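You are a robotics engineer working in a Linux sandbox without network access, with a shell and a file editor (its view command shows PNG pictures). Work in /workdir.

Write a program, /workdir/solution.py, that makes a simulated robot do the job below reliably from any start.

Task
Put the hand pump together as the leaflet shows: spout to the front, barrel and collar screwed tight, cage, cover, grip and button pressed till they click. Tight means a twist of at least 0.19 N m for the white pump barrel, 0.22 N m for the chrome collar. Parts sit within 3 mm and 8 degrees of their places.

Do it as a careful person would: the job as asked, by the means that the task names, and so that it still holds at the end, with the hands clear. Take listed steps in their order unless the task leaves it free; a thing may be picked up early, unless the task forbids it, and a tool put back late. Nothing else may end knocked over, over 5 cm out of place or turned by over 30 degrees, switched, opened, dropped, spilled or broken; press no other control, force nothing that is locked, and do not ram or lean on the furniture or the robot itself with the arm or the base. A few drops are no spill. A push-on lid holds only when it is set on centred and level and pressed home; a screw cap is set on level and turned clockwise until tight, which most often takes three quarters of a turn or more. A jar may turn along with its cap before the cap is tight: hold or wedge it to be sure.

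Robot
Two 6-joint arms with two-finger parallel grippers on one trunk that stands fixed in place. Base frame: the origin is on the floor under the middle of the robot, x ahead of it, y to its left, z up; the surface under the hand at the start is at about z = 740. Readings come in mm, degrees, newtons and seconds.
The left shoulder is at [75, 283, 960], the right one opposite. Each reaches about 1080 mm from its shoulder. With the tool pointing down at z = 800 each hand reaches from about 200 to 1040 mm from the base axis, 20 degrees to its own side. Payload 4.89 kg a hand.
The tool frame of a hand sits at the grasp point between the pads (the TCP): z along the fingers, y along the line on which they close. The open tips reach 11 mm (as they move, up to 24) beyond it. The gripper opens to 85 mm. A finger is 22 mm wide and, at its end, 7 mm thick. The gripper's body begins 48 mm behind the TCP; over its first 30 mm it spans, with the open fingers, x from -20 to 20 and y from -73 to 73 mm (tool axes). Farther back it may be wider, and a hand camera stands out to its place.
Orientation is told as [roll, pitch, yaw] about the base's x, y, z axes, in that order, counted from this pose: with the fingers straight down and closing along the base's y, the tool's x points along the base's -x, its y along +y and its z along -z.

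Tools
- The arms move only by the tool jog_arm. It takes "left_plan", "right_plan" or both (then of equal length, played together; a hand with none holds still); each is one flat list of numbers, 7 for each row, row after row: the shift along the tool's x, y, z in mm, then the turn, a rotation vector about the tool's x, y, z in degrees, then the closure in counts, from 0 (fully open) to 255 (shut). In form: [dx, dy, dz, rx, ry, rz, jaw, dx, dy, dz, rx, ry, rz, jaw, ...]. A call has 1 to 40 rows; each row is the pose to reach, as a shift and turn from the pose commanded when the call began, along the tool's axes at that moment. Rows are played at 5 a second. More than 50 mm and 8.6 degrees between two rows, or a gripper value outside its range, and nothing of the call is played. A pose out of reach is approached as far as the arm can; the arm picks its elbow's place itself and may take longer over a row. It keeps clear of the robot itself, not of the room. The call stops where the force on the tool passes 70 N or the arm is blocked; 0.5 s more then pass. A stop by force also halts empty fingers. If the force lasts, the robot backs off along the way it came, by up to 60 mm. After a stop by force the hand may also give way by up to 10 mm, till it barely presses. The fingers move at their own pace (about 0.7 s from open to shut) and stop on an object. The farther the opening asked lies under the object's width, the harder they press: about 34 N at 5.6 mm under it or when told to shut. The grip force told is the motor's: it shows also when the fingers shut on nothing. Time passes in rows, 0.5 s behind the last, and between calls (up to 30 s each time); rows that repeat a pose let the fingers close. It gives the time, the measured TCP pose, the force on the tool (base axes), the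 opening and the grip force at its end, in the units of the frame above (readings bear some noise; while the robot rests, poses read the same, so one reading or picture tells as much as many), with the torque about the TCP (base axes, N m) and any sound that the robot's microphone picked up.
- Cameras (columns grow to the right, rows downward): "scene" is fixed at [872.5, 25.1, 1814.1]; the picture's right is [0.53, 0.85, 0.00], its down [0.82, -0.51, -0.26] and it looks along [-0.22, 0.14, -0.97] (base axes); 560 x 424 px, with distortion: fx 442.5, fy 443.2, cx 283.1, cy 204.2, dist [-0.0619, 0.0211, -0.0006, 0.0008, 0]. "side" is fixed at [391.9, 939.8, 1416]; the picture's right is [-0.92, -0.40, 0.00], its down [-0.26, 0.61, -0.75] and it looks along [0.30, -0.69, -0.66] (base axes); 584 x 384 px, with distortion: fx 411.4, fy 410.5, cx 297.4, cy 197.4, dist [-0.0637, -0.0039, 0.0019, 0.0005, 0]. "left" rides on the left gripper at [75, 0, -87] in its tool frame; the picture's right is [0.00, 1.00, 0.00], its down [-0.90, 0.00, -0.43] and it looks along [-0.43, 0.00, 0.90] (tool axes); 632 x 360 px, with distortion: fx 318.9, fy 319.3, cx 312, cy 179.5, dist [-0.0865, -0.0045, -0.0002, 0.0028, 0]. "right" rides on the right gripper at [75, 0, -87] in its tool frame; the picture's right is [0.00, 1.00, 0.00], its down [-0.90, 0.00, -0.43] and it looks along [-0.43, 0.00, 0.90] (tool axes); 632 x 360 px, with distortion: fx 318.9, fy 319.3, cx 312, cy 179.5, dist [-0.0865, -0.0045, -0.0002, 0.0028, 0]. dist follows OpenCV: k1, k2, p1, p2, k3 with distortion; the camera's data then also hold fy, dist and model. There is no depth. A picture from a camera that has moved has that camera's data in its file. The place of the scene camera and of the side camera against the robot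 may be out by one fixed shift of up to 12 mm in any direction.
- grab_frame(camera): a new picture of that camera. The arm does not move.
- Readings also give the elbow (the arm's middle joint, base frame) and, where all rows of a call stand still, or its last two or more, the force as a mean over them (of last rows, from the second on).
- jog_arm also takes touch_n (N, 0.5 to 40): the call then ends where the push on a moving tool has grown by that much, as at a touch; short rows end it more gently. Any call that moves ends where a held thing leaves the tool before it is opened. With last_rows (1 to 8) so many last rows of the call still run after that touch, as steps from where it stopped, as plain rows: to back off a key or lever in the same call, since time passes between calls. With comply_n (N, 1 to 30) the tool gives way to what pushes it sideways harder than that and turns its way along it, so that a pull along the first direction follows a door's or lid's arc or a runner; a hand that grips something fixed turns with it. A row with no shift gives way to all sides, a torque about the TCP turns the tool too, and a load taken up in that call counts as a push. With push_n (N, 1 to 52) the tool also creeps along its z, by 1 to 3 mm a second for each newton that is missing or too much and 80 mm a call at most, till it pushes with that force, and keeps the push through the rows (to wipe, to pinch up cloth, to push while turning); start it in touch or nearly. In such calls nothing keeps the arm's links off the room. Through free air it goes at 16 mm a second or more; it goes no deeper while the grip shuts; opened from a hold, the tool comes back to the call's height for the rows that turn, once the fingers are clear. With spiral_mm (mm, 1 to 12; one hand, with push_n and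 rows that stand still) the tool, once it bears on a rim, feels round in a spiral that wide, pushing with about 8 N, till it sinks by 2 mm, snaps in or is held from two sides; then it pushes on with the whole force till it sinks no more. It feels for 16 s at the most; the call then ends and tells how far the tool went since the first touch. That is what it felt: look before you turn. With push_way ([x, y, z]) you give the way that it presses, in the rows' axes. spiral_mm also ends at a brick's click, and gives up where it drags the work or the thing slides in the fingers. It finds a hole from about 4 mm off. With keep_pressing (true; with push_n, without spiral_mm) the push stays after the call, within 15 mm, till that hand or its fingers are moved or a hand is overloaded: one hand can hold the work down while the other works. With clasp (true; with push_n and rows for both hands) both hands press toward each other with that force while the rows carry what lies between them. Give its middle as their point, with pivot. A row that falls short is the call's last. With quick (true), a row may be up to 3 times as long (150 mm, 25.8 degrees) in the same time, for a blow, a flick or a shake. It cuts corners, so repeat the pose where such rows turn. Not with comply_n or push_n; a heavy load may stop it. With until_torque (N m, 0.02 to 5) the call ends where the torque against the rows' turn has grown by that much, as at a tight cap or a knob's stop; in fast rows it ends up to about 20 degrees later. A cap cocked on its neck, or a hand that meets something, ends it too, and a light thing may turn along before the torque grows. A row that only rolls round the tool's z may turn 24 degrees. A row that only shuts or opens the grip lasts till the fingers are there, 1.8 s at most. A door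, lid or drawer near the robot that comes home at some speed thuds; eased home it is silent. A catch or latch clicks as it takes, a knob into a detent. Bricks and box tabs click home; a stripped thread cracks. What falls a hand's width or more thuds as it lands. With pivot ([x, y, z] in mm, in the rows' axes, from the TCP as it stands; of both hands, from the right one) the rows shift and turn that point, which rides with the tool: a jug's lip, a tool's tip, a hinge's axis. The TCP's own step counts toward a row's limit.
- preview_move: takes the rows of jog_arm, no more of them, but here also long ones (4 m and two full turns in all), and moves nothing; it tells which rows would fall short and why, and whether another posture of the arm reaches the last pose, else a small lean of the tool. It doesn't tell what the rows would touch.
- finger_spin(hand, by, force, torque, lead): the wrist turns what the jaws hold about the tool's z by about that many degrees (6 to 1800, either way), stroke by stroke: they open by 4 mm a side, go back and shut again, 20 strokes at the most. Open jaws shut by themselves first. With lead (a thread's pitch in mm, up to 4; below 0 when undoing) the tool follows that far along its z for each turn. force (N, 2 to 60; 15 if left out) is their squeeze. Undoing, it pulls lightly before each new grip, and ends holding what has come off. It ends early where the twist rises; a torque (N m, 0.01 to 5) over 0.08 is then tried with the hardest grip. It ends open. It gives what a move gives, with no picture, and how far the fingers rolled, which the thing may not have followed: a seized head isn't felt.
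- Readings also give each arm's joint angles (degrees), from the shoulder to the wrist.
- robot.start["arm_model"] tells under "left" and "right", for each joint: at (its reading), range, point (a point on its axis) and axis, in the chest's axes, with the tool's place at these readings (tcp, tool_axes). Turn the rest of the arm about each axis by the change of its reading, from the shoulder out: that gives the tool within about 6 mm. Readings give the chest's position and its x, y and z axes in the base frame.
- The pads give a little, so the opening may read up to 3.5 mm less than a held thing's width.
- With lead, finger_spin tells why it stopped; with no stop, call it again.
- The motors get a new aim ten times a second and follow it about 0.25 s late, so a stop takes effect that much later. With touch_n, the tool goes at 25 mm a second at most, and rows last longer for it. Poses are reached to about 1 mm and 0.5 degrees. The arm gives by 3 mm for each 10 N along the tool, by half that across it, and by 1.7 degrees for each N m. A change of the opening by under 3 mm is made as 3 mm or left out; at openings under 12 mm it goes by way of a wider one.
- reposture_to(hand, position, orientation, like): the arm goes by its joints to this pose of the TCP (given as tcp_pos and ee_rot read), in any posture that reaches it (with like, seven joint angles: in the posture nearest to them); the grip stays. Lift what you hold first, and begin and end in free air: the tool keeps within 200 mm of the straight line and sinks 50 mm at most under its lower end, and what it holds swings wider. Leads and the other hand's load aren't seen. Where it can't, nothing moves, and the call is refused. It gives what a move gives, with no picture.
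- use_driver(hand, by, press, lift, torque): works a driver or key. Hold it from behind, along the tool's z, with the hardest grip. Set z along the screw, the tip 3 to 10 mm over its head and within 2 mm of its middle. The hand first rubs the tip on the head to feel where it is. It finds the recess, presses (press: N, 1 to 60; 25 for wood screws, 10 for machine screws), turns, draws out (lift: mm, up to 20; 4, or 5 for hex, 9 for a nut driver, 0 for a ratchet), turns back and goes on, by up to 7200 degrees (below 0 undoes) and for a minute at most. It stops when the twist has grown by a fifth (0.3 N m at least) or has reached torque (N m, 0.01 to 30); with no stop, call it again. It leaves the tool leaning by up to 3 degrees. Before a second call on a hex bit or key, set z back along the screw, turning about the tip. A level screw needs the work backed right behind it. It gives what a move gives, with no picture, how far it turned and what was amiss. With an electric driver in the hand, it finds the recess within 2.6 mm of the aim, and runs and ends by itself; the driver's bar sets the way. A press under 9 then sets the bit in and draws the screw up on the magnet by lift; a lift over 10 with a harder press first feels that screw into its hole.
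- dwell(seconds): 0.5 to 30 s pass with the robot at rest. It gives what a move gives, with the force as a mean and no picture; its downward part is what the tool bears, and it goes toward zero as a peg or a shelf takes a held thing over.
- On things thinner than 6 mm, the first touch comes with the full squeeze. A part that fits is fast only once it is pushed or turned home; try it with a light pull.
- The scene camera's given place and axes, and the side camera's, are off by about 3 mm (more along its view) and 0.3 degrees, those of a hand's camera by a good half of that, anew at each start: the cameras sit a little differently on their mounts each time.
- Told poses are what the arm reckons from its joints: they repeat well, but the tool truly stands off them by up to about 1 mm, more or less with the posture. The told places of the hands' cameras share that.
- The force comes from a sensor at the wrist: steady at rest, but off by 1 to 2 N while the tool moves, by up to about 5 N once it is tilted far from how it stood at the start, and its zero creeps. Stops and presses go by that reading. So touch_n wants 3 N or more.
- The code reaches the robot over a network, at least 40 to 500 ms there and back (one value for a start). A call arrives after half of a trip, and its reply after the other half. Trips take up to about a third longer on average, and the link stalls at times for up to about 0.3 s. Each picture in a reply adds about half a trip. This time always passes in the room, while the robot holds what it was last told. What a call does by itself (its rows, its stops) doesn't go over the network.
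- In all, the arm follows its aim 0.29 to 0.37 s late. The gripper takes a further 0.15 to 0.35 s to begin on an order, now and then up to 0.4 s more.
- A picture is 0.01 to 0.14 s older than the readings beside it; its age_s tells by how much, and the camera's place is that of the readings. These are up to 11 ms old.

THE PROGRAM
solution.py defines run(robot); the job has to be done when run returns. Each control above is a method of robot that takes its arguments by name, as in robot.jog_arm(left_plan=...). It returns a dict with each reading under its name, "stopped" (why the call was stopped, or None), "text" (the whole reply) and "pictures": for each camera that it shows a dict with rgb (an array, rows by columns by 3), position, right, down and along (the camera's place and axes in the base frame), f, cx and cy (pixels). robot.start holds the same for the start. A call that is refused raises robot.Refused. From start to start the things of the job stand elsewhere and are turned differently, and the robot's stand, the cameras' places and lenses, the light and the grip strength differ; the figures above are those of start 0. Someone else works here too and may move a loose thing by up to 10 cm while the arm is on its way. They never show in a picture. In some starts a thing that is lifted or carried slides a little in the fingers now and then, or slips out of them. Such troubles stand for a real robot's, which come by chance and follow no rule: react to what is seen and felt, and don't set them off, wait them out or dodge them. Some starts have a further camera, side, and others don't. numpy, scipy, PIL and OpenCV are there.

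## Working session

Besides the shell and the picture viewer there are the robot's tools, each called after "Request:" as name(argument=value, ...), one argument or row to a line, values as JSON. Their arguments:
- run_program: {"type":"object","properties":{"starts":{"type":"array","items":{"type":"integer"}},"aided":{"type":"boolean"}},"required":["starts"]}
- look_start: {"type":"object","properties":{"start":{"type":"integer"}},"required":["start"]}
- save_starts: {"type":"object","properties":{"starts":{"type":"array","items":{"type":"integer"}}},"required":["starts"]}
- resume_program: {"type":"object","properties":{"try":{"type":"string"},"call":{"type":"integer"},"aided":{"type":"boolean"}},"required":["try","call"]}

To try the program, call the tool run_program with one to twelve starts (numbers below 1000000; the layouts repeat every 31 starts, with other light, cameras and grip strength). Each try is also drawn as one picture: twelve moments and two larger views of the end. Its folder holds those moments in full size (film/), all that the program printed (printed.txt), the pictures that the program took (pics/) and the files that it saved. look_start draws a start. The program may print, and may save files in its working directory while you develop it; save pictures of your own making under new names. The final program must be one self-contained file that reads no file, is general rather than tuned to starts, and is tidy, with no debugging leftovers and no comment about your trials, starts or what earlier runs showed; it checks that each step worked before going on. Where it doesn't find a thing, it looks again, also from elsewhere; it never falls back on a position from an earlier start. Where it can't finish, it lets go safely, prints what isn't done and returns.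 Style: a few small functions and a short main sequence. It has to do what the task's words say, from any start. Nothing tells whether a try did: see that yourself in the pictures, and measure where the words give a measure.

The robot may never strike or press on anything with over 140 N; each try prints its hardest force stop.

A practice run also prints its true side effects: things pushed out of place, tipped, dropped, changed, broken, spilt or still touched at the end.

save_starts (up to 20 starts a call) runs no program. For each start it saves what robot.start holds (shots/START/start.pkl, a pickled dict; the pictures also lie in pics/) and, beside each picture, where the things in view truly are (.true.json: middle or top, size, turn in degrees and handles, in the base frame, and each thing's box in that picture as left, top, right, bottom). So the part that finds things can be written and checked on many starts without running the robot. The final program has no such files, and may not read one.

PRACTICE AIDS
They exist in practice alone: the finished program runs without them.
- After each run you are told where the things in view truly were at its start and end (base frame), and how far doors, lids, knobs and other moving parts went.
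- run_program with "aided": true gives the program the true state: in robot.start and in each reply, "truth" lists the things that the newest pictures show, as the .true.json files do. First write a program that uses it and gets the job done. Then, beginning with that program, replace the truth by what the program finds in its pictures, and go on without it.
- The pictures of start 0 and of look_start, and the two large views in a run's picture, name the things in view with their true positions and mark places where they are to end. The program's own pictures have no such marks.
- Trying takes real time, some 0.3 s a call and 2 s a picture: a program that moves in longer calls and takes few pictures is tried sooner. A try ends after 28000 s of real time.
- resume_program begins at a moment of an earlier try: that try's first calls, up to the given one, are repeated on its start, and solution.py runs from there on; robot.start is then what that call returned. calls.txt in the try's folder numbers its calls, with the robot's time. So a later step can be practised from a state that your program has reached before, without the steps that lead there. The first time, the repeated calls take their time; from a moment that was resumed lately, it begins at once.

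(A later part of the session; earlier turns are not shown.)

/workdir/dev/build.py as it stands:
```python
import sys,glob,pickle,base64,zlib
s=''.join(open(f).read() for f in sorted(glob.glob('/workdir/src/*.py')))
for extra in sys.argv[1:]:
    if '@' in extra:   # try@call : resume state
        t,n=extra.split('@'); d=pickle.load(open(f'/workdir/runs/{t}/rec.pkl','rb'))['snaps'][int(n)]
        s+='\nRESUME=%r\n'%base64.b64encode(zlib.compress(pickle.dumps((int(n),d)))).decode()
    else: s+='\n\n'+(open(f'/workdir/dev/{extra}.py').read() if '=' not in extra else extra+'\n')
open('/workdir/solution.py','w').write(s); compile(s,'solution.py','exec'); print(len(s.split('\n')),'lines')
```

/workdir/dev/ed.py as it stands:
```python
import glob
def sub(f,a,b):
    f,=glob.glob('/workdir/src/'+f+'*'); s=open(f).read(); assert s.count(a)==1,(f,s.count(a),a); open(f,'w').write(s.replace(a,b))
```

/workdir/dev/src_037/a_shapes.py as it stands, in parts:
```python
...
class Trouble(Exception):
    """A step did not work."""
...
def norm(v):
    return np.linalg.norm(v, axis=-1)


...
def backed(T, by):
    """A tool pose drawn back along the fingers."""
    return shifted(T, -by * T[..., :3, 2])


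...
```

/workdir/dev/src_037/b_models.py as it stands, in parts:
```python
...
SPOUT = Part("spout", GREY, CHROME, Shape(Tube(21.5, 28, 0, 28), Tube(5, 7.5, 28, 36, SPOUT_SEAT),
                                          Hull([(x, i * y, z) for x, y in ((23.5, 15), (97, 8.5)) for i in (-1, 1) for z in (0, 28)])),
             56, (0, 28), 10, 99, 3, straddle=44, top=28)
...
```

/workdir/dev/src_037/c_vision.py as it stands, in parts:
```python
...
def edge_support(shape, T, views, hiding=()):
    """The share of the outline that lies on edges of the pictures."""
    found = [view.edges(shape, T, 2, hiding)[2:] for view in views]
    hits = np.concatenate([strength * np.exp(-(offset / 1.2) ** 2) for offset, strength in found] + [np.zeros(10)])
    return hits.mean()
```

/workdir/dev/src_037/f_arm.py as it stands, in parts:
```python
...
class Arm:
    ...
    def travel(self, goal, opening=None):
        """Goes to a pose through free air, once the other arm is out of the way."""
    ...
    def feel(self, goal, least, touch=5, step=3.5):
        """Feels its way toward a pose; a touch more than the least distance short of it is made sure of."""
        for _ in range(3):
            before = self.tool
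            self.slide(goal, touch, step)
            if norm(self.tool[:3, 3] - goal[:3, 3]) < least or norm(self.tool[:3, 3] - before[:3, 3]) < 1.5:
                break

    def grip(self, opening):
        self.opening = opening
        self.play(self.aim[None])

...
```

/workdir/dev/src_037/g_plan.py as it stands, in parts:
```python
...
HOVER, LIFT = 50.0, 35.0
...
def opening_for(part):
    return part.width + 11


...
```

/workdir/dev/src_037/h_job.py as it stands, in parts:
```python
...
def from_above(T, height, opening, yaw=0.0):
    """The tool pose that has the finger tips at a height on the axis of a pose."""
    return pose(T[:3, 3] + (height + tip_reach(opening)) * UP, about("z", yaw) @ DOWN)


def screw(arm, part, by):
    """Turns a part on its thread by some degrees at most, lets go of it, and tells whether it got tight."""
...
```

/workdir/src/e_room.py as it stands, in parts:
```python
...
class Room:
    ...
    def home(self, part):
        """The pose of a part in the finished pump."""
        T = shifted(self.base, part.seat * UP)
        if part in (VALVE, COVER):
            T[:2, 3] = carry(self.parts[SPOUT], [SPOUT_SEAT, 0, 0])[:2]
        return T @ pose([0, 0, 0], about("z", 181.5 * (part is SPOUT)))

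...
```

```bash
cd /workdir; python3 - <<'E'
import sys; sys.path.insert(0,'dev')
from ed import sub
sub('h_','''    """Takes a part that is screwed most of the way down, and turns it until the twist is reached."""
    grasp = from_above(arm.room.home(part), part.tips, part.width)
    arm.travel(backed(grasp, HOVER), opening_for(part) + 6)
    arm.feel(grasp, 2, step=9)
    if norm(arm.tool[:3, 3] - grasp[:3, 3]) > 4 or not screw(arm, part, 720):
        raise Trouble(f"the {part.name} does not get tight")
''','''    """Turns a part that is screwed most of the way down until the twist is reached, and again with a new grip."""
    grasp = from_above(arm.room.home(part), part.tips, part.width)
    for _ in range(2):
        arm.travel(backed(grasp, HOVER), opening_for(part) + 6)
        arm.feel(grasp, 2, step=9)
        if norm(arm.tool[:3, 3] - grasp[:3, 3]) > 4 or not screw(arm, part, 720):
            raise Trouble(f"the {part.name} does not get tight")
''')
sub('e_','181.5 * (part is SPOUT)','180.5 * (part is SPOUT)')
sub('h_','(1.2, 1.2, 2, 3)','(1, 1.2, 2, 3)')
E
cat src/a_shapes.py src/d_find.py
```

```text
"""Puts the hand pump together: the left hand fits the parts, the right hand fetches far ones."""
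import contextlib
import dataclasses
import functools
import itertools

import cv2
import numpy as np
from scipy.spatial import ConvexHull
from scipy.spatial.transform import Rotation

TABLE = 740.0
UP = np.array([0.0, 0.0, 1.0])
DOWN = np.diag([-1.0, 1.0, -1.0])


class Trouble(Exception):
    """A step did not work."""


class Lost(Exception):
    """A part is nowhere to be seen."""


# ---------------------------------------------------------------- geometry

def norm(v):
    return np.linalg.norm(v, axis=-1)


def unit(v):
    return v / np.maximum(norm(v), 1e-9)[..., None]


def turn(degrees):
    """Rotation matrices of rotation vectors."""
    degrees = np.array(degrees, float)
    return Rotation.from_rotvec(degrees.reshape(-1, 3), degrees=True).as_matrix().reshape(degrees.shape + (3,))


def about(axis, degrees):
    return turn(np.multiply.outer(degrees, np.eye(3)["xyz".index(axis)]))


def angle(a, b):
    return np.degrees(np.arctan2(norm(np.cross(a, b)), np.sum(a * b, -1)))


def pose(position, rotation=np.eye(3)):
    """4 x 4 poses; positions and rotations may be stacks."""
    position, rotation = np.asarray(position, float), np.asarray(rotation, float)
    T = np.zeros(np.broadcast_shapes(position.shape[:-1], rotation.shape[:-2]) + (4, 4))
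    T[..., :3, :3], T[..., :3, 3], T[..., 3, 3] = rotation, position, 1
    return T


def shifted(T, by):
    return pose(T[..., :3, 3] + by, T[..., :3, :3])


def backed(T, by):
    """A tool pose drawn back along the fingers."""
    return shifted(T, -by * T[..., :3, 2])


def tilt(T):
    return angle(T[..., :3, 2], UP)


def departure(T, origin):
    """The shift and turn that lead from the origin to a pose, along the outer axes."""
    return np.r_[T[:3, 3] - origin[:3, 3], Rotation.from_matrix(T[:3, :3] @ origin[:3, :3].T).as_rotvec(degrees=True)]


def carry(T, points):
    """Points given in the frame T, told in the outer frame."""
    return np.asarray(points, float) @ np.swapaxes(T[..., :3, :3], -1, -2) + (T[..., None, :3, 3] if T.ndim > 2 else T[:3, 3])


def into(T, points):
    return (points - T[:3, 3]) @ T[:3, :3]


def grid(*axes):
    return np.array(list(itertools.product(*axes)), float)


class Tube:
    """A hollow or solid cylinder along z."""

    def __init__(self, inner, outer, low, high, x=0.0):
        self.inner, self.outer, self.low, self.high = inner, outer, low, high
        self.origin = np.array([x, 0.0, 0.0])
        self.corners = np.vstack([self.circle(outer, z, 12)[0] for z in (low, high)])

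    def circle(self, radius, z, count):
        a = np.arange(count) * 2 * np.pi / count
        out = np.array([np.cos(a), np.sin(a), 0 * a]).T
        return self.origin + z * UP + radius * out, out[:, [1, 0, 2]] * [-1, 1, 1]

    def rims(self):
        return [(self.origin[0], r, z) for r in (self.inner, self.outer) if r for z in (self.low, self.high)]

    def distance(self, P):
        r = np.hypot(P[..., 0] - self.origin[0], P[..., 1])
        side = np.maximum(r - self.outer, self.inner - r) if self.inner else r - self.outer
        end = np.maximum(P[..., 2] - self.high, self.low - P[..., 2])
        return np.hypot(np.maximum(side, 0), np.maximum(end, 0)) + np.minimum(np.maximum(side, end), 0)

    def blocks(self, P, eye, slack):
        """Whether the body, less some slack, lies between the points and the eye."""
        D, P = eye - P, P - self.origin
        ends = np.sort(np.subtract.outer([self.low + slack, self.high - slack], P[:, 2]) / (D[:, 2] + 1e-9), 0)
        first, last = np.maximum(ends[0], 0), np.minimum(ends[1], 1)
        nearest = np.clip(-np.sum(P[:, :2] * D[:, :2], 1) / (np.sum(D[:, :2] ** 2, 1) + 1e-9), first, last)
        r = [norm(P[:, :2] + t[:, None] * D[:, :2]) for t in (nearest, first, last)]
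        return (first < last) & (r[0] < self.outer - slack) & (np.maximum(r[1], r[2]) > self.inner + slack * bool(self.inner))

    def outline(self, eye, step, joints):
        lines = [self.circle(r, z, int(2 * np.pi * r / step) + 4) for x, r, z in self.rims() if (x, r, z) not in joints]
        x, y = (eye - self.origin)[:2]
        if np.hypot(x, y) > self.outer:
            z = np.arange(self.low + step / 2, self.high, step)
            for a in np.arctan2(y, x) + np.array([-1, 1]) * np.arccos(self.outer / np.hypot(x, y)):
                lines.append((self.origin + np.c_[0 * z + self.outer * np.cos(a), 0 * z + self.outer * np.sin(a), z], np.outer(0 * z + 1, UP)))
        return lines


class Sphere:
    def __init__(self, radius):
        self.radius, self.middle = radius, UP * radius
        self.corners = self.middle + radius * unit(grid((-1, 0, 1), (-1, 0, 1), (-1, 0, 1)))

    def rims(self):
        return []

    def distance(self, P):
        return norm(P - self.middle) - self.radius

    def blocks(self, P, eye, slack):
        D = eye - P
        t = np.clip(np.sum((self.middle - P) * D, 1) / np.sum(D * D, 1), 0, 1)
        return self.distance(P + t[:, None] * D) < -slack

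    def outline(self, eye, step, joints):
        sight, sine = unit(eye - self.middle), self.radius / norm(eye - self.middle)
        u = unit(np.cross(sight, [0.3, 0.5, 0.8]))
        a = np.arange(0, 2 * np.pi, step / self.radius)
        out = np.outer(np.cos(a), u) + np.outer(np.sin(a), np.cross(sight, u))
        return [(self.middle + self.radius * (sine * sight + np.sqrt(1 - sine ** 2) * out), np.cross(sight, out))]


class Hull:
    """The convex body round some corners."""

    def __init__(self, corners):
        self.corners = np.asarray(corners, float)
        hull = ConvexHull(self.corners)
        self.planes = np.unique(hull.equations.round(6), axis=0)
        self.edges = [self.corners[np.delete(hull.simplices[i], k)] for (i, k), j in np.ndenumerate(hull.neighbors)
                      if i < j and hull.equations[i, :3] @ hull.equations[j, :3] < 0.99]

    def rims(self):
        return []

    def distance(self, P):
        return np.max(P @ self.planes[:, :3].T + self.planes[:, 3], -1)

    def blocks(self, P, eye, slack):
        rate = (eye - P) @ self.planes[:, :3].T + 1e-9
        t = -(P @ self.planes[:, :3].T + self.planes[:, 3] + slack) / rate
        return np.where(rate < 0, t, 0).max(1).clip(0) < np.where(rate > 0, t, 1).min(1).clip(None, 1)

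    def outline(self, eye, step, joints):
        lines = []
        for a, b in self.edges:
            t = np.arange(step / 2, norm(b - a), step)
            lines.append((a + np.outer(t, unit(b - a)), np.outer(0 * t + 1, unit(b - a))))
        return lines


def box(xs, ys, zs):
    return Hull(grid(xs, ys, zs))


class Shape:
    """A rigid thing made of simple bodies."""

    def __init__(self, *bodies):
        self.bodies = bodies
        self.corners = np.vstack([b.corners for b in bodies])
        self.middle = (self.corners.min(0) + self.corners.max(0)) / 2
        self.radius = norm(self.corners - self.middle).max()
        self.height = self.corners[:, 2].max()
        rims = [rim for b in bodies for rim in b.rims()]
        self.joints = {rim for rim in rims if rims.count(rim) > 1}

    def distance(self, P):
        return np.min([b.distance(P) for b in self.bodies], 0)

    def skin(self):
        """Points spread at random over the surface, and the normals there."""
        P = np.random.default_rng(0).uniform(self.corners.min(0) - 1, self.corners.max(0) + 1, (30000, 3))
        P = P[abs(self.distance(P) - 0.4) < 0.3][:900]
        normals = unit(np.stack([self.distance(P + 0.01 * axis) - self.distance(P) for axis in np.eye(3)], 1))
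        return P - self.distance(P)[:, None] * normals, normals

    def blocks(self, P, eye, slack=0.1):
        return np.any([b.blocks(P, eye, slack) for b in self.bodies], 0)

    def outline(self, eye, step):
        """Points and directions of the edges that show from the eye."""
        P, T = map(np.vstack, zip(*[line for b in self.bodies for line in b.outline(eye, step, self.joints)]))
        shows = ~self.blocks(P, eye)
        return P[shows], T[shows]


# ---------------------------------------------------------------- finding things

CELL = 2.0
AREA = np.stack(np.meshgrid(np.arange(480, 1200, CELL), np.arange(-420, 820, CELL), indexing="ij"), -1)


def share(views, points, colour):
    """The share of the views that show a colour at each point, and how many show the point."""
    labels = np.array([view.colours(points) for view in views])
    seen = np.sum(labels != UNSEEN, 0)
    return np.sum(labels == colour, 0) / np.maximum(seen, 1), seen


def level(xy, z):
    return np.concatenate([xy, np.broadcast_to(z, xy.shape[:-1])[..., None]], -1)


def patches(mask, least):
    """The cells of each connected patch of a map, largest first."""
    count, index = cv2.connectedComponents(mask.astype(np.uint8))
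    sizes = np.bincount(index.ravel())
    return [index == i for i in np.argsort(-sizes) if i and sizes[i] * CELL ** 2 >= least]


def opened(mask, cells):
    return cv2.morphologyEx(mask.astype(np.uint8), cv2.MORPH_OPEN, np.ones((cells, cells))) > 0


def depth(mask):
    """How far each cell lies inside a region of the map."""
    return CELL * cv2.distanceTransform(mask.astype(np.uint8), cv2.DIST_L2, 5)


def grown(mask, by):
    return depth(~mask) <= by


def peaks(scores, area, count):
    """The highest scores of a map that lie well apart, and their places."""
    for _ in range(count):
        _, score, _, (j, i) = cv2.minMaxLoc(scores)
        cv2.circle(scores, (j, i), 12, -1e4, -1)
        yield score, area[i, j]


def rectangle(cells):
    """The pose (on the table) and half sizes of the rectangle round some cells of the map."""
    middle, size, yaw = cv2.minAreaRect(AREA[cells].astype(np.float32))
    quarters = round(yaw / 90)
    return pose([*middle, TABLE], about("z", yaw - 90 * quarters)), np.roll(size, quarters) / 2


def find_boards(views):
    """The pose of the draining board, and the rectangles of the other boards."""
    teal = share(views, level(AREA, TABLE + 8), BOARD_COLOUR)[0] > 0.6
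    boards = sorted(map(rectangle, patches(opened(teal, 4), 6000)), key=lambda r: abs(r[0][1, 3]) - 2 * r[1].min())
    if not boards or boards[0][1].min() < 100:
        raise Trouble("the draining board is not in sight")
    return fit(BOARD, boards[0][0], views, (20, 20, 0.01, 0.01, 0.01, 5), (6, 4, 3, 2)), boards[1:]


def find_table(views):
    """The rectangle of the wooden table top."""
    points, votes, seen = level(AREA, TABLE), 0, 0
    for view in views:
        uv = view.project(points)
        labels = sample(view.seen, uv, cv2.INTER_NEAREST, UNSEEN)
        wooden = (labels == WOOD) & (sample(view.hue, uv)[..., 0] - view.camera.tint[0] > 0.41)
        votes, seen = votes + (wooden | (labels == BOARD_COLOUR)), seen + (labels != UNSEEN)
    top = cv2.morphologyEx(opened(votes > 0.6 * seen, 3).astype(np.uint8), cv2.MORPH_CLOSE, np.ones((3, 3)))
    return rectangle(patches(opened(top, 9), 1e4)[0])


def best_match(poses, inside, outside, views, colour):
    """How well each pose has the colour on its inside points and not on its outside points."""
    on, seen = share(views, carry(poses, np.vstack([inside, outside])), colour)
    on, seen, n = on ** 2, seen > 0, len(inside)
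    return on[:, :n].sum(1) / (seen[:, :n].sum(1) + 0.05 * n) - on[:, n:].sum(1) / (seen[:, n:].sum(1) + 1)


def find_leaflet(views):
    face = [(0.7 * z, y, z) for y in np.linspace(-205, 205, 9) for z in (8, 25, 60, 110)]
    front = [(x, y, 0) for y in np.linspace(-205, 205, 12) for x in (-4, -12)]
    sides = [(x, y, 0) for x in (4, 20) for y in (215, 225)] + [(x, -y, 0) for x in (10, 40, 80) for y in (215, 225, 250)]
    T = pose([870, 420, TABLE])
    for span, yaws in (((160, 260), range(-6, 7, 3)), ((12, 40), range(-4, 5, 2)), ((4, 8), (-1, 0, 1))):
        options = grid(np.linspace(-1, 1, 33) * span[0], np.linspace(-1, 1, 17) * span[1], yaws)
        poses = T @ pose(options * [1, 1, 0], about("z", options[:, 2]))
        T = poses[np.argmax(best_match(poses, face, front + sides, views, GREY))]
    return fit(LEAFLET, T, views, (6, 6, 0.01, 0.01, 0.01, 2), (8, 6, 4, 3, 2))


class Slices:
    """Level cuts through the room, coloured by what the views agree on; rests maps a height to the cells searched there."""

    def __init__(self, views, rests):
        x, y, long, wide = cv2.boundingRect(grown(np.any(list(rests.values()), 0), 50).astype(np.uint8))
        window = np.s_[y:y + wide, x:x + long]
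        self.area, self.rests = AREA[window], {lift: cells[window] for lift, cells in rests.items() if cells.any()}
        self.labels = functools.cache(lambda z: np.array([view.colours(level(self.area, TABLE + z)) for view in views]))
        self.share = functools.cache(self.share)

    def share(self, colour, z):
        labels = self.labels(z)
        return ((np.sum(labels == colour, 0) + 0.03) / (np.sum(labels != UNSEEN, 0) + 0.1)).astype(np.float32) ** 2

    def matches(self, shape, rotations, colour, count):
        """The poses at which the footprint of a shape fits the colour best, at the height where it is widest."""
        span = CELL * np.arange(-(shape.radius // CELL) - 4, shape.radius // CELL + 5)
        middle = foot_drop(shape, rotations[0]) + rotations[0, 2] @ shape.middle
        heights = np.arange(2 * middle - 1, 0, -3)
        cuts = shape.distance((grid(heights, span, span)[:, [1, 2, 0]] - middle * UP) @ rotations[0] + shape.middle)
        cuts = cuts.reshape(len(heights), len(span), -1).astype(np.float32)
        footprint, centre, options = cuts.min(0), (len(span) // 2,) * 2, []
        z = heights[np.argmax(np.sum(cuts[:, abs(footprint) < 1] < 1.5, 1))]
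        for R in rotations:
            yaw = departure(pose(UP, R), pose(UP, rotations[0]))[5]
            turned = cv2.warpAffine(footprint, cv2.getRotationMatrix2D(centre, yaw, 1), footprint.shape, borderValue=9)
            inside, beside = turned < 0, abs(turned - 4) < 2
            kernel = (inside / inside.sum() - beside / beside.sum()).astype(np.float32)
            for lift, cells in self.rests.items():
                scores = cv2.filter2D(self.share(colour, 4 * round((z + lift) / 4)), -1, kernel) * cells
                options += [(score, level(xy, TABLE + lift + middle), R) for score, xy in peaks(scores, self.area, count)]
        kept = []
        for score, place, R in sorted(options, key=lambda option: -option[0]):
            if score > 0.12 and all(norm(place - other) > 20 or np.trace(R.T @ held) < 1 for other, held in kept):
                kept.append((place, R))
        return [pose(place - R @ shape.middle, R) for place, R in kept[:count]]


def find_base(views, allowed):
    """The pose of the pump's base: where the views have edges on its block's outline and on the rims of its neck."""
    contrasts, cells = [view.contrast() for view in views], grid(*[CELL * np.arange(-40, 41)] * 2)
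    scores = 0
    for z, shape in ((20, BLOCK), (50, NECK), (60, NECK), (64, NECK)):
        uvs = [view.project(level(AREA, TABLE + z)) for view in views]
        seen = sum(sample(view.seen, uv, cv2.INTER_NEAREST, UNSEEN) != UNSEEN for view, uv in zip(views, uvs))
        edges = sum(sample(contrast, uv) for contrast, uv in zip(contrasts, uvs)) / (seen + 0.3)
        away = abs(shape.distance(level(cells, z - 3))).reshape(81, 81)
        on, off = away < 1.2, abs(away - 5) < 1.2
        scores = scores + cv2.filter2D(edges.astype(np.float32), -1, (on / on.sum() - 0.7 * off / off.sum())) * allowed
    found = []
    for _, xy in peaks(scores, AREA, 5):
        near = nearest(views, level(xy, TABLE))
        for yaw in (-5, 0, 5):
            T = fit(BASE, pose(level(xy, TABLE), about("z", yaw)), near, (10, 10, 0.01, 0.01, 0.01, 10), (6, 4, 3, 2))
            found.append((edge_support(BLOCK, T, near) + edge_support(NECK, T, near), T))
    score, T = max(found, key=lambda candidate: candidate[0])
    if score < 0.6:
        raise Trouble("the pump's base is not in sight")
    return T


def nearest(views, point, count=4):
    """The views that show the place round a point best."""
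    around = point + grid((-20, 0, 20), (-20, 0, 20), (0, 20))
    worth = [np.mean(view.colours(around) != UNSEEN) ** 2 / view.scale(point) ** 2 for view in views]
    return [views[i] for i in np.argsort(worth)[::-1][:count] if worth[i] > 0] or views[:1]


def attitudes(part):
    """The ways in which a part can rest on a level top, as stacks of rotations that differ in yaw only."""
    yaws = about("z", np.arange(0, 360, 10.0 if part.shape.radius > 40 else 22.5))
    if part is SPOUT:
        return [yaws, yaws @ about("x", 180.0)]
    if part in (BALL, GASKET, SEAL):
        return [yaws[:1]]
    lying = yaws @ about("y", {BARREL: 99.0, PLUNGER: 94.7}.get(part, 90.0))
    return [yaws[:1], lying] + [yaws[:1] @ about("x", 180.0)] * (part not in (BUTTON, PLUNGER))


def foot_drop(shape, R):
    """How far the lowest point of a turned shape lies under its origin."""
    return -np.min(shape.corners @ R[2])


def surroundings(shape, T, view):
    """Points that show just beside a shape, and farther round it."""
    eye = into(T, view.frame[:3, 3])
    span = np.linspace(-1, 1, 45) * (1.2 * shape.radius + 14)
    across = np.stack(np.meshgrid(span, span), -1).reshape(-1, 2) @ view.frame[:3, :2].T @ T[:3, :3]
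    P = shape.middle + unit(shape.middle - eye) * shape.radius + across
    rim, near = shape.blocks(P, eye, -1.5), shape.blocks(P, eye, -5)
    return carry(T, P[near & ~rim]), carry(T, P[~near])


def faces(part, T, view):
    """The points of a part that show: those lit from above, those that mirror the ground, and those in a hollow."""
    (points, normals), eye = part.coloured.skin, into(T, view.frame[:3, 3])
    sight = unit(points - eye)
    facing = -np.sum(sight * normals, 1)
    shows = ~part.shape.blocks(points, eye) & (facing > np.linspace(0.1, 0.9, len(points)))
    out = sight + 2 * facing[:, None] * normals if part.shade is CHROME else normals
    hollow, rise = part.shape.blocks(points + 0.3 * normals, points + 100 * out) & (part.shade is CHROME), out @ T[2, :3]
    return [carry(T, points[shows & kind]) for kind in (~hollow & (rise > 0.4), ~hollow & (rise < -0.3), hollow)]


def likeness(part, T, views):
    """How much a part at a pose looks like what the views show there: above 0 if it does."""
    on, beside, shades, bore = [], [], [], []
    for view in views:
        top, mirror, hollow = faces(part, T, view)
        near, far = surroundings(part.coloured, T, view)
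        for tally, labels in ((on, view.colours(top)), (beside, view.colours(np.vstack([near, mirror])))):
            tally.append(labels[labels != UNSEEN] == part.colour)
        lit, far = top[view.colours(top) == part.colour], far[view.colours(far) <= WOOD]
        if len(lit) > 3 and len(far) > 3:
            ground = np.median(view.lightness(far) + 0.27 * (view.colours(far) == WOOD))
            shades.append(np.median(view.lightness(lit)) - ground)
            if part.shade is CHROME:
                bore += [sign * (view.lightness(P) < ground - 1.1) for sign, P in ((-1, top), (-1, mirror), (1, hollow))]
    on, beside, bore = (np.concatenate(tally + [np.zeros(5)]).mean() for tally in (on, beside, bore))
    shade = np.median(shades) if shades else np.mean(part.shade)
    LOG[:] = edge_support(part.shape, T, views), on, beside, shade, bore
    return LOG[0] + on - beside + 2 * bore - max(part.shade[0] - shade, shade - part.shade[1], 0) - 0.8


LOG = [0, 0, 0, 0]


def candidates(parts, views, rests, count):
    """Poses at which the views may show the parts, with the weight of the evidence."""
    slices, found = Slices(views, rests), []
    for part in parts:
        for rotations in attitudes(part):
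            for T in slices.matches(part.coloured, rotations, part.colour, count):
                near = nearest(views, carry(T, part.shape.middle))
                T = fit(part.shape, T, near, (4, 4, 2, 10, 10, 10), (7, 5, 3, 2, 2))
                length = len(part.shape.outline(into(T, near[0].frame[:3, 3]), 1.0)[0])
                found.append((likeness(part, T, near) * length ** 0.25 + 0.1 * (tilt(T) < 45), part, T))
    return found


def overlap(part, T, other, U):
    return other.shape.distance(into(U, carry(T, part.shape.skin[0]))).min() < -2


def assign(found, least):
    """Gives each part its best pose that no better candidate has taken."""
    chosen = {}
    for score, part, T in sorted(found, key=lambda option: -option[0]):
        if score > least and part not in chosen and not any(overlap(part, T, *other) for other in chosen.items()):
            chosen[part] = T
    return chosen


def rested(part, xy, R, lift):
    """The pose of a turned part with its middle over a place and its lowest point on a top."""
    return pose(level(xy - R[:2] @ part.shape.middle, TABLE + lift + foot_drop(part.shape, R)), R)


def settle(part, T, views):
    """Refines the pose of a part, and lays it level on a top where it is nearly so."""
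    free = fit(part.shape, T, views, (3, 3, 3, 10, 10, 10), (4, 3, 2, 2))
    off = min((tilt(free) - tilt(turns[0]) for turns in attitudes(part)), key=abs)
    T = nudge(free, np.r_[0, 0, 0, off * unit(np.cross(free[:3, 2], UP))], carry(free, part.shape.middle))
    low = T[2, 3] - foot_drop(part.shape, T[:3, :3]) - TABLE
    drop = min(low - np.array([0, 8, 16, 20]), key=abs) * (low < 24)
    T = fit(part.shape, shifted(T, -drop * UP), views, (2, 2, 0.01 if low < 24 else 2, 0.001, 0.001, 5), (3, 2))
    slight = np.radians(abs(off)) * part.shape.radius < 2.5 + 0.02 * part.shape.radius
    return T if slight or part is BALL or edge_support(part.shape, T, views) > 0.9 * edge_support(part.shape, free, views) else free


def stances(part, T, lifts):
    """The ways in which a part may stand, lie or lean on some tops at about the place of a pose."""
    xy, turns = carry(T, part.shape.middle)[:2], list(about("z", [0.0, -3, 3, -6, 6]) @ T[:3, :3])
    if part is BARREL or part.shape.radius < 40:
        turns += list(np.concatenate(attitudes(part)))
    if part is not BALL and part.shape.height < 25:
        for lean in (14.0, 30.0) if part is GASKET else (25.0,):
            turns += list(about("z", np.arange(0, 360, 30.0)) @ about("y", lean))
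    return [rested(part, xy, R, lift) for R in turns for lift in lifts]


def examine(part, T, views, lifts):
    """How well close views show a part at about a pose, and its true pose there."""
    shifts, rough = grid(np.arange(-6, 6.1, 1.2), np.arange(-6, 6.1, 1.2), [0]), []
    for U in stances(part, T, lifts):
        scores = sum(view.overlay(part.shape, U, shifts) for view in views)
        U = shifted(U, shifts[scores.argmax()])
        rough.append((scores.max() / len(views) + likeness(part, U, views), U))
    options = [settle(part, U, views) for _, U in sorted(rough, key=lambda option: -option[0])[:8]] + [settle(part, T, views)]
    return max(((likeness(part, U, views) + 0.05 * (tilt(U) < 0.1), U) for U in options), key=lambda option: option[0])
```

```bash
cd /workdir; python3 - <<'E'
import sys; sys.path.insert(0,'dev')
from ed import sub
sub('d_','''    LOG[:] = edge_support(part.shape, T, views), on, beside, shade, bore
    return LOG[0] + on - beside + 2 * bore - max(part.shade[0] - shade, shade - part.shade[1], 0) - 0.8


LOG = [0, 0, 0, 0]
''','''    off_shade = max(part.shade[0] - shade, shade - part.shade[1], 0)
    return edge_support(part.shape, T, views) + on - beside + 2 * bore - off_shade - 0.8
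''')
E
python3 -m pyflakes --version 2>/dev/null; python3 dev/build.py debug
```

```text
1767 lines
```

Request:
run_program(
  starts=[124,125,126,127,131,132,133,137],
  aided=true,
)

```text
start 124: the program ran to its end; ended at 1426 s after 475 calls; force stops 0; side effects: none; picture: runs/038_start124/film.png
truly, at the start (base frame, mm): blue valve ball middle [738.0, 129.0, 748.0], turned 131.0 degrees; black gasket middle [678.0, 129.0, 748.0], turned -75.0 degrees; chrome spout middle [685.0, 623.0, 758.0], turned 79.0 degrees; green outlet valve middle [925.0, 129.0, 749.0], turned 128.0 degrees; orange plunger middle [578.0, 36.0, 789.0], turned -95.0 degrees; grey guide bush middle [766.0, -77.0, 756.0], turned -173.0 degrees; red rod seal middle [881.0, 105.0, 750.0], turned 71.0 degrees; yellow ball cage middle [626.0, 3.0, 759.0], turned 95.0 degrees; white pump barrel middle [647.0, 361.0, 767.0], turned -32.0 degrees; chrome valve cover middle [691.0, -155.0, 752.0], turned -5.0 degrees; chrome collar middle [774.0, 70.0, 765.0], turned -90.0 degrees; black ribbed grip middle [712.0, 475.0, 750.0], turned 137.0 degrees; grey grip button middle [779.0, -10.0, 763.0], turned -90.0 degrees; hand pump leaflet middle [893.0, 464.0, 873.0], turned -89.0 degrees; small draining board middle [744.0, -5.0, 750.0], turned -90.0 degrees
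truly, at the end (base frame, mm): blue valve ball middle [744.0, 230.0, 809.0], turned -139.0 degrees; black gasket middle [744.0, 230.0, 837.0], turned -17.0 degrees; chrome spout middle [710.0, 230.0, 857.0], turned -92.0 degrees; green outlet valve middle [688.0, 231.0, 876.0], turned 143.0 degrees; orange plunger middle [745.0, 230.0, 871.0], turned -74.0 degrees; grey guide bush middle [745.0, 230.0, 881.0], turned -141.0 degrees; red rod seal middle [744.0, 230.0, 892.0], turned 46.0 degrees; yellow ball cage middle [744.0, 230.0, 811.0], turned 104.0 degrees; white pump barrel middle [744.0, 230.0, 835.0], turned 173.0 degrees; chrome valve cover middle [688.0, 231.0, 879.0], turned 58.0 degrees; chrome collar middle [744.0, 230.0, 884.0], turned -90.0 degrees; black ribbed grip middle [745.0, 230.0, 918.0], turned 119.0 degrees; grey grip button middle [745.0, 230.0, 929.0], turned -63.0 degrees; white hose elbow middle [689.0, 749.0, 769.0], turned -90.0 degrees; red outlet valve middle [629.0, 795.0, 758.0], turned -90.0 degrees; green pressure sensor middle [754.0, 760.0, 762.0], turned -90.0 degrees
The pump is put together.

start 125: the program ran to its end; ended at 1504 s after 561 calls; force stops 0; side effects: none; picture: runs/038_start125/film.png
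truly, at the start (base frame, mm): blue valve ball middle [1018.0, -51.0, 748.0], turned 27.0 degrees; black gasket middle [941.0, 131.0, 742.0], turned 91.0 degrees; chrome spout middle [748.0, 523.0, 758.0], turned -47.0 degrees; green outlet valve middle [627.0, 122.0, 749.0], turned 43.0 degrees; orange plunger middle [973.0, -161.0, 797.0], turned 11.0 degrees; grey guide bush middle [706.0, 40.0, 756.0], turned -61.0 degrees; red rod seal middle [833.0, -195.0, 747.0], turned 96.0 degrees; yellow ball cage middle [754.0, -63.0, 759.0], turned -87.0 degrees; white pump barrel middle [686.0, 200.0, 785.0], turned -91.0 degrees; chrome valve cover middle [808.0, -113.0, 759.0], turned 91.0 degrees; chrome collar middle [884.0, 19.0, 765.0], turned -87.0 degrees; black ribbed grip middle [705.0, 325.0, 750.0], turned -136.0 degrees; grey grip button middle [894.0, -61.0, 763.0], turned -87.0 degrees; hand pump leaflet middle [949.0, 411.0, 873.0], turned -90.0 degrees
truly, at the end (base frame, mm): blue valve ball middle [794.0, 180.0, 809.0], turned -30.0 degrees; black gasket middle [794.0, 179.0, 837.0], turned 41.0 degrees; chrome spout middle [760.0, 181.0, 857.0], turned -91.0 degrees; green outlet valve middle [739.0, 182.0, 876.0], turned 52.0 degrees; orange plunger middle [794.0, 180.0, 871.0], turned 56.0 degrees; grey guide bush middle [794.0, 180.0, 881.0], turned -36.0 degrees; red rod seal middle [794.0, 180.0, 892.0], turned -116.0 degrees; yellow ball cage middle [794.0, 180.0, 811.0], turned -67.0 degrees; white pump barrel middle [794.0, 180.0, 835.0], turned -86.0 degrees; chrome valve cover middle [738.0, 182.0, 879.0], turned 106.0 degrees; chrome collar middle [794.0, 180.0, 884.0], turned -103.0 degrees; black ribbed grip middle [794.0,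 180.0, 918.0], turned -140.0 degrees; grey grip button middle [794.0, 180.0, 929.0], turned -105.0 degrees; red outlet valve middle [679.0, 745.0, 758.0], turned -90.0 degrees; white hose elbow middle [739.0, 699.0, 769.0], turned -90.0 degrees; blue inlet valve middle [679.0, 800.0, 758.0], turned -90.0 degrees
The pump is put together.

start 126: the program ran to its end; ended at 1671 s after 587 calls; force stops 0; side effects: none; picture: runs/038_start126/film.png
truly, at the start (base frame, mm): blue valve ball middle [618.0, 74.0, 748.0], turned -35.0 degrees; black gasket middle [951.0, -156.0, 746.0], turned -116.0 degrees; chrome spout middle [747.0, 398.0, 758.0], turned -102.0 degrees; green outlet valve middle [815.0, -274.0, 757.0], turned 136.0 degrees; orange plunger middle [924.0, 71.0, 789.0], turned 155.0 degrees; grey guide bush middle [866.0, 73.0, 748.0], turned -72.0 degrees; red rod seal middle [893.0, -41.0, 750.0], turned 83.0 degrees; yellow ball cage middle [671.0, -168.0, 759.0], turned -87.0 degrees; white pump barrel middle [656.0, 183.0, 785.0], turned -120.0 degrees; chrome valve cover middle [725.0, -213.0, 759.0], turned -163.0 degrees; chrome collar middle [802.0, -87.0, 765.0], turned -87.0 degrees; black ribbed grip middle [741.0, 229.0, 750.0], turned -179.0 degrees; grey grip button middle [811.0, -166.0, 763.0], turned -87.0 degrees; small draining board middle [776.0, -163.0, 750.0], turned -87.0 degrees
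truly, at the end (base frame, mm): blue valve ball middle [794.0, 80.0, 809.0], turned -11.0 degrees; black gasket middle [794.0, 81.0, 837.0], turned -102.0 degrees; chrome spout middle [759.0, 79.0, 857.0], turned -87.0 degrees; green outlet valve middle [739.0, 78.0, 876.0], turned 175.0 degrees; orange plunger middle [794.0, 80.0, 871.0], turned 110.0 degrees; grey guide bush middle [794.0, 80.0, 881.0], turned -104.0 degrees; red rod seal middle [795.0, 80.0, 892.0], turned 116.0 degrees; yellow ball cage middle [794.0, 80.0, 811.0], turned -54.0 degrees; white pump barrel middle [794.0, 80.0, 835.0], turned -103.0 degrees; chrome valve cover middle [738.0, 78.0, 879.0], turned -141.0 degrees; chrome collar middle [794.0, 80.0, 884.0], turned -56.0 degrees; black ribbed grip middle [794.0, 80.0, 918.0], turned -167.0 degrees; grey grip button middle [794.0, 80.0, 929.0], turned -55.0 degrees; red outlet valve middle [679.0, 645.0, 758.0], turned -90.0 degrees; white hose elbow middle [739.0, 599.0, 769.0], turned -90.0 degrees; blue inlet valve middle [679.0, 700.0, 758.0], turned -90.0 degrees
the fingers met something on their way to the collar
The pump is put together.

start 127: the program ran to its end; ended at 1293 s after 511 calls; force stops 0; side effects: none; picture: runs/038_start127/film.png
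truly, at the start (base frame, mm): blue valve ball middle [688.0, 325.0, 748.0], turned -30.0 degrees; black gasket middle [740.0, 249.0, 742.0], turned 96.0 degrees; chrome spout middle [732.0, 482.0, 758.0], turned -104.0 degrees; green outlet valve middle [935.0, -28.0, 757.0], turned -166.0 degrees; orange plunger middle [915.0, -118.0, 797.0], turned 53.0 degrees; grey guide bush middle [677.0, 26.0, 748.0], turned -36.0 degrees; red rod seal middle [717.0, -104.0, 750.0], turned -172.0 degrees; yellow ball cage middle [769.0, -15.0, 759.0], turned -67.0 degrees; white pump barrel middle [824.0, 370.0, 785.0], turned -92.0 degrees; chrome valve cover middle [826.0, -203.0, 751.0], turned 162.0 degrees; chrome collar middle [895.0, 44.0, 765.0], turned -94.0 degrees; black ribbed grip middle [733.0, 386.0, 750.0], turned -83.0 degrees; grey grip button middle [894.0, -37.0, 763.0], turned -94.0 degrees
truly, at the end (base frame, mm): blue valve ball middle [844.0, 180.0, 809.0], turned -30.0 degrees; black gasket middle [845.0, 180.0, 837.0], turned 78.0 degrees; chrome spout middle [809.0, 180.0, 857.0], turned -91.0 degrees; orange plunger middle [845.0, 180.0, 871.0], turned 74.0 degrees; yellow ball cage middle [844.0, 180.0, 811.0], turned -52.0 degrees; white pump barrel middle [844.0, 180.0, 835.0], turned -102.0 degrees; chrome valve cover middle [788.0, 181.0, 879.0], turned 171.0 degrees; chrome collar middle [844.0, 180.0, 884.0], turned -114.0 degrees; black ribbed grip middle [845.0, 180.0, 918.0], turned -99.0 degrees; grey grip button middle [845.0, 180.0, 929.0], turned -85.0 degrees; red outlet valve middle [729.0, 745.0, 758.0], turned -90.0 degrees; white hose elbow middle [789.0, 699.0, 769.0], turned -90.0 degrees; blue inlet valve middle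 [729.0, 800.0, 758.0], turned -90.0 degrees
The pump is put together.

start 131: the program ran to its end; ended at 1276 s after 475 calls; force stops 0; side effects: none; picture: runs/038_start131/film.png
truly, at the start (base frame, mm): blue valve ball middle [833.0, -263.0, 756.0], turned 101.0 degrees; black gasket middle [890.0, 7.0, 742.0], turned -83.0 degrees; chrome spout middle [655.0, 388.0, 758.0], turned -77.0 degrees; green outlet valve middle [736.0, -252.0, 757.0], turned 148.0 degrees; orange plunger middle [911.0, -163.0, 789.0], turned 41.0 degrees; grey guide bush middle [605.0, -266.0, 756.0], turned 84.0 degrees; red rod seal middle [657.0, -6.0, 742.0], turned -42.0 degrees; yellow ball cage middle [600.0, -181.0, 759.0], turned -45.0 degrees; white pump barrel middle [668.0, 194.0, 785.0], turned -83.0 degrees; chrome valve cover middle [671.0, -211.0, 759.0], turned 37.0 degrees; chrome collar middle [738.0, -105.0, 765.0], turned 96.0 degrees; black ribbed grip middle [642.0, 294.0, 750.0], turned -134.0 degrees; grey grip button middle [749.0, -164.0, 763.0], turned -90.0 degrees; small draining board middle [714.0, -159.0, 750.0], turned -90.0 degrees
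truly, at the end (base frame, mm): blue valve ball middle [744.0, 80.0, 809.0], turned 128.0 degrees; black gasket middle [744.0, 81.0, 837.0], turned -100.0 degrees; chrome spout middle [710.0, 80.0, 857.0], turned -90.0 degrees; green outlet valve middle [689.0, 80.0, 876.0], turned 169.0 degrees; orange plunger middle [745.0, 80.0, 871.0], turned 79.0 degrees; grey guide bush middle [745.0, 80.0, 881.0], turned 133.0 degrees; red rod seal middle [744.0, 80.0, 892.0], turned 15.0 degrees; yellow ball cage middle [744.0, 80.0, 811.0], turned -3.0 degrees; white pump barrel middle [744.0, 80.0, 835.0], turned -80.0 degrees; chrome valve cover middle [689.0, 80.0, 879.0], turned 76.0 degrees; chrome collar middle [744.0, 80.0, 884.0], turned 97.0 degrees; black ribbed grip middle [745.0, 80.0, 918.0], turned -131.0 degrees; grey grip button middle [745.0, 80.0, 929.0], turned -57.0 degrees; red outlet valve middle [629.0, 645.0, 758.0], turned -90.0 degrees; white hose elbow middle [689.0, 600.0, 769.0], turned -90.0 degrees; blue inlet valve middle [629.0, 700.0, 758.0], turned -90.0 degrees
The pump is put together.

start 132: the program ran to its end; ended at 1426 s after 559 calls; force stops 0; side effects: none; picture: runs/038_start132/film.png
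truly, at the start (base frame, mm): blue valve ball middle [562.0, 364.0, 748.0], turned 91.0 degrees; black gasket middle [603.0, 150.0, 742.0], turned -16.0 degrees; chrome spout middle [723.0, 587.0, 758.0], turned -176.0 degrees; green outlet valve middle [920.0, 67.0, 749.0], turned -168.0 degrees; orange plunger middle [578.0, 67.0, 789.0], turned 22.0 degrees; grey guide bush middle [880.0, 187.0, 748.0], turned -36.0 degrees; red rod seal middle [934.0, 20.0, 742.0], turned -71.0 degrees; yellow ball cage middle [639.0, -5.0, 759.0], turned -90.0 degrees; white pump barrel middle [702.0, 359.0, 767.0], turned -151.0 degrees; chrome valve cover middle [713.0, -156.0, 751.0], turned -166.0 degrees; chrome collar middle [774.0, 70.0, 765.0], turned -90.0 degrees; black ribbed grip middle [671.0, 445.0, 750.0], turned -86.0 degrees; grey grip button middle [779.0, -10.0, 763.0], turned -90.0 degrees; hand pump leaflet middle [889.0, 489.0, 873.0], turned -91.0 degrees; small draining board middle [744.0, -5.0, 750.0], turned -90.0 degrees
truly, at the end (base frame, mm): blue valve ball middle [744.0, 230.0, 809.0], turned 85.0 degrees; black gasket middle [745.0, 230.0, 837.0], turned -9.0 degrees; chrome spout middle [709.0, 229.0, 857.0], turned -88.0 degrees; orange plunger middle [744.0, 230.0, 871.0], turned -128.0 degrees; grey guide bush middle [744.0, 230.0, 881.0], turned -35.0 degrees; red rod seal middle [744.0, 230.0, 892.0], turned -47.0 degrees; yellow ball cage middle [744.0, 230.0, 811.0], turned -64.0 degrees; white pump barrel middle [744.0, 230.0, 835.0], turned 18.0 degrees; chrome valve cover middle [688.0, 229.0, 879.0], turned -133.0 degrees; chrome collar middle [744.0, 230.0, 884.0], turned -82.0 degrees; black ribbed grip middle [744.0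, 230.0, 918.0], turned -94.0 degrees; grey grip button middle [744.0, 230.0, 929.0], turned -75.0 degrees; white hose elbow middle [689.0, 749.0, 769.0], turned -90.0 degrees; red outlet valve middle [629.0, 795.0, 758.0], turned -90.0 degrees; hand pump leaflet middle [889.0, 489.0, 873.0], turned -91.0 degrees; green pressure sensor middle [754.0, 760.0, 762.0], turned -90.0 degrees
the barrel slipped out of the fingers
the plunger slipped out of the fingers
the seal slipped out of the fingers
The pump is put together.

start 133: the program ran to its end; ended at 1427 s after 533 calls; force stops 0; side effects: none; picture: runs/038_start133/film.png
truly, at the start (base frame, mm): blue valve ball middle [621.0, 207.0, 748.0], turned -108.0 degrees; black gasket middle [986.0, -140.0, 742.0], turned 33.0 degrees; chrome spout middle [729.0, 502.0, 758.0], turned -86.0 degrees; green outlet valve middle [700.0, -204.0, 749.0], turned -90.0 degrees; orange plunger middle [721.0, 151.0, 750.0], turned 22.0 degrees; grey guide bush middle [627.0, -53.0, 748.0], turned 20.0 degrees; red rod seal middle [835.0, -98.0, 750.0], turned 90.0 degrees; yellow ball cage middle [718.0, -29.0, 759.0], turned 7.0 degrees; white pump barrel middle [698.0, 236.0, 785.0], turned -115.0 degrees; chrome valve cover middle [754.0, -198.0, 752.0], turned 175.0 degrees; chrome collar middle [833.0, 26.0, 765.0], turned -91.0 degrees; black ribbed grip middle [756.0, 374.0, 750.0], turned -102.0 degrees; grey grip button middle [822.0, -49.0, 763.0], turned -31.0 degrees; small draining board middle [801.0, -48.0, 750.0], turned -91.0 degrees
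truly, at the end (base frame, mm): blue valve ball middle [794.0, 180.0, 809.0], turned -96.0 degrees; black gasket middle [794.0, 181.0, 837.0], turned 53.0 degrees; chrome spout middle [760.0, 179.0, 857.0], turned -89.0 degrees; orange plunger middle [795.0, 180.0, 871.0], turned 33.0 degrees; grey guide bush middle [794.0, 180.0, 881.0], turned 45.0 degrees; red rod seal middle [794.0, 180.0, 892.0], turned 102.0 degrees; yellow ball cage middle [794.0, 180.0, 811.0], turned 27.0 degrees; white pump barrel middle [794.0, 180.0, 835.0], turned -105.0 degrees; chrome valve cover middle [738.0, 179.0, 879.0], turned 43.0 degrees; chrome collar middle [794.0, 180.0, 884.0], turned -90.0 degrees; black ribbed grip middle [795.0, 180.0, 918.0], turned -105.0 degrees; grey grip button middle [795.0, 180.0, 929.0], turned -11.0 degrees; red outlet valve middle [679.0, 745.0, 758.0], turned -90.0 degrees; white hose elbow middle [739.0, 699.0, 769.0], turned -90.0 degrees; blue inlet valve middle [679.0, 800.0, 758.0], turned -90.0 degrees; brass thumb nut middle [739.0, 775.0, 755.0], turned -90.0 degrees
the seal slipped out of the fingers
The pump is put together.

start 137: the program ran to its end; ended at 1422 s after 516 calls; force stops 0; side effects: none; picture: runs/038_start137/film.png
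truly, at the start (base frame, mm): blue valve ball middle [606.0, 240.0, 748.0], turned 56.0 degrees; black gasket middle [962.0, -133.0, 742.0], turned 116.0 degrees; chrome spout middle [715.0, 514.0, 758.0], turned -48.0 degrees; green outlet valve middle [1007.0, 36.0, 749.0], turned 173.0 degrees; orange plunger middle [956.0, 161.0, 789.0], turned 160.0 degrees; grey guide bush middle [832.0, -141.0, 756.0], turned -36.0 degrees; red rod seal middle [624.0, 157.0, 742.0], turned 145.0 degrees; yellow ball cage middle [672.0, -34.0, 759.0], turned -88.0 degrees; white pump barrel middle [706.0, 272.0, 785.0], turned -67.0 degrees; chrome valve cover middle [738.0, -181.0, 752.0], turned -178.0 degrees; chrome collar middle [803.0, 47.0, 765.0], turned -88.0 degrees; black ribbed grip middle [719.0, 360.0, 750.0], turned -146.0 degrees; grey grip button middle [812.0, -33.0, 763.0], turned -88.0 degrees; small draining board middle [777.0, -29.0, 750.0], turned -88.0 degrees; hand pump leaflet middle [938.0, 420.0, 873.0], turned -90.0 degrees
truly, at the end (base frame, mm): blue valve ball middle [794.0, 180.0, 809.0], turned 69.0 degrees; black gasket middle [795.0, 180.0, 837.0], turned 141.0 degrees; chrome spout middle [759.0, 181.0, 857.0], turned -91.0 degrees; green outlet valve middle [738.0, 181.0, 876.0], turned -49.0 degrees; grey guide bush middle [794.0, 180.0, 881.0], turned -21.0 degrees; red rod seal middle [795.0, 179.0, 892.0], turned 162.0 degrees; yellow ball cage middle [794.0, 180.0, 811.0], turned -55.0 degrees; white pump barrel middle [794.0, 180.0, 835.0], turned -67.0 degrees; chrome valve cover middle [738.0, 181.0, 879.0], turned 3.0 degrees; chrome collar middle [794.0, 180.0, 884.0], turned -90.0 degrees; black ribbed grip middle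 [795.0, 180.0, 918.0], turned -153.0 degrees; grey grip button middle [795.0, 180.0, 929.0], turned -61.0 degrees; white hose elbow middle [739.0, 699.0, 769.0], turned -90.0 degrees; brass thumb nut middle [739.0, 775.0, 755.0], turned -90.0 degrees; green pressure sensor middle [804.0, 710.0, 762.0], turned -90.0 degrees
The pump is put together.
```

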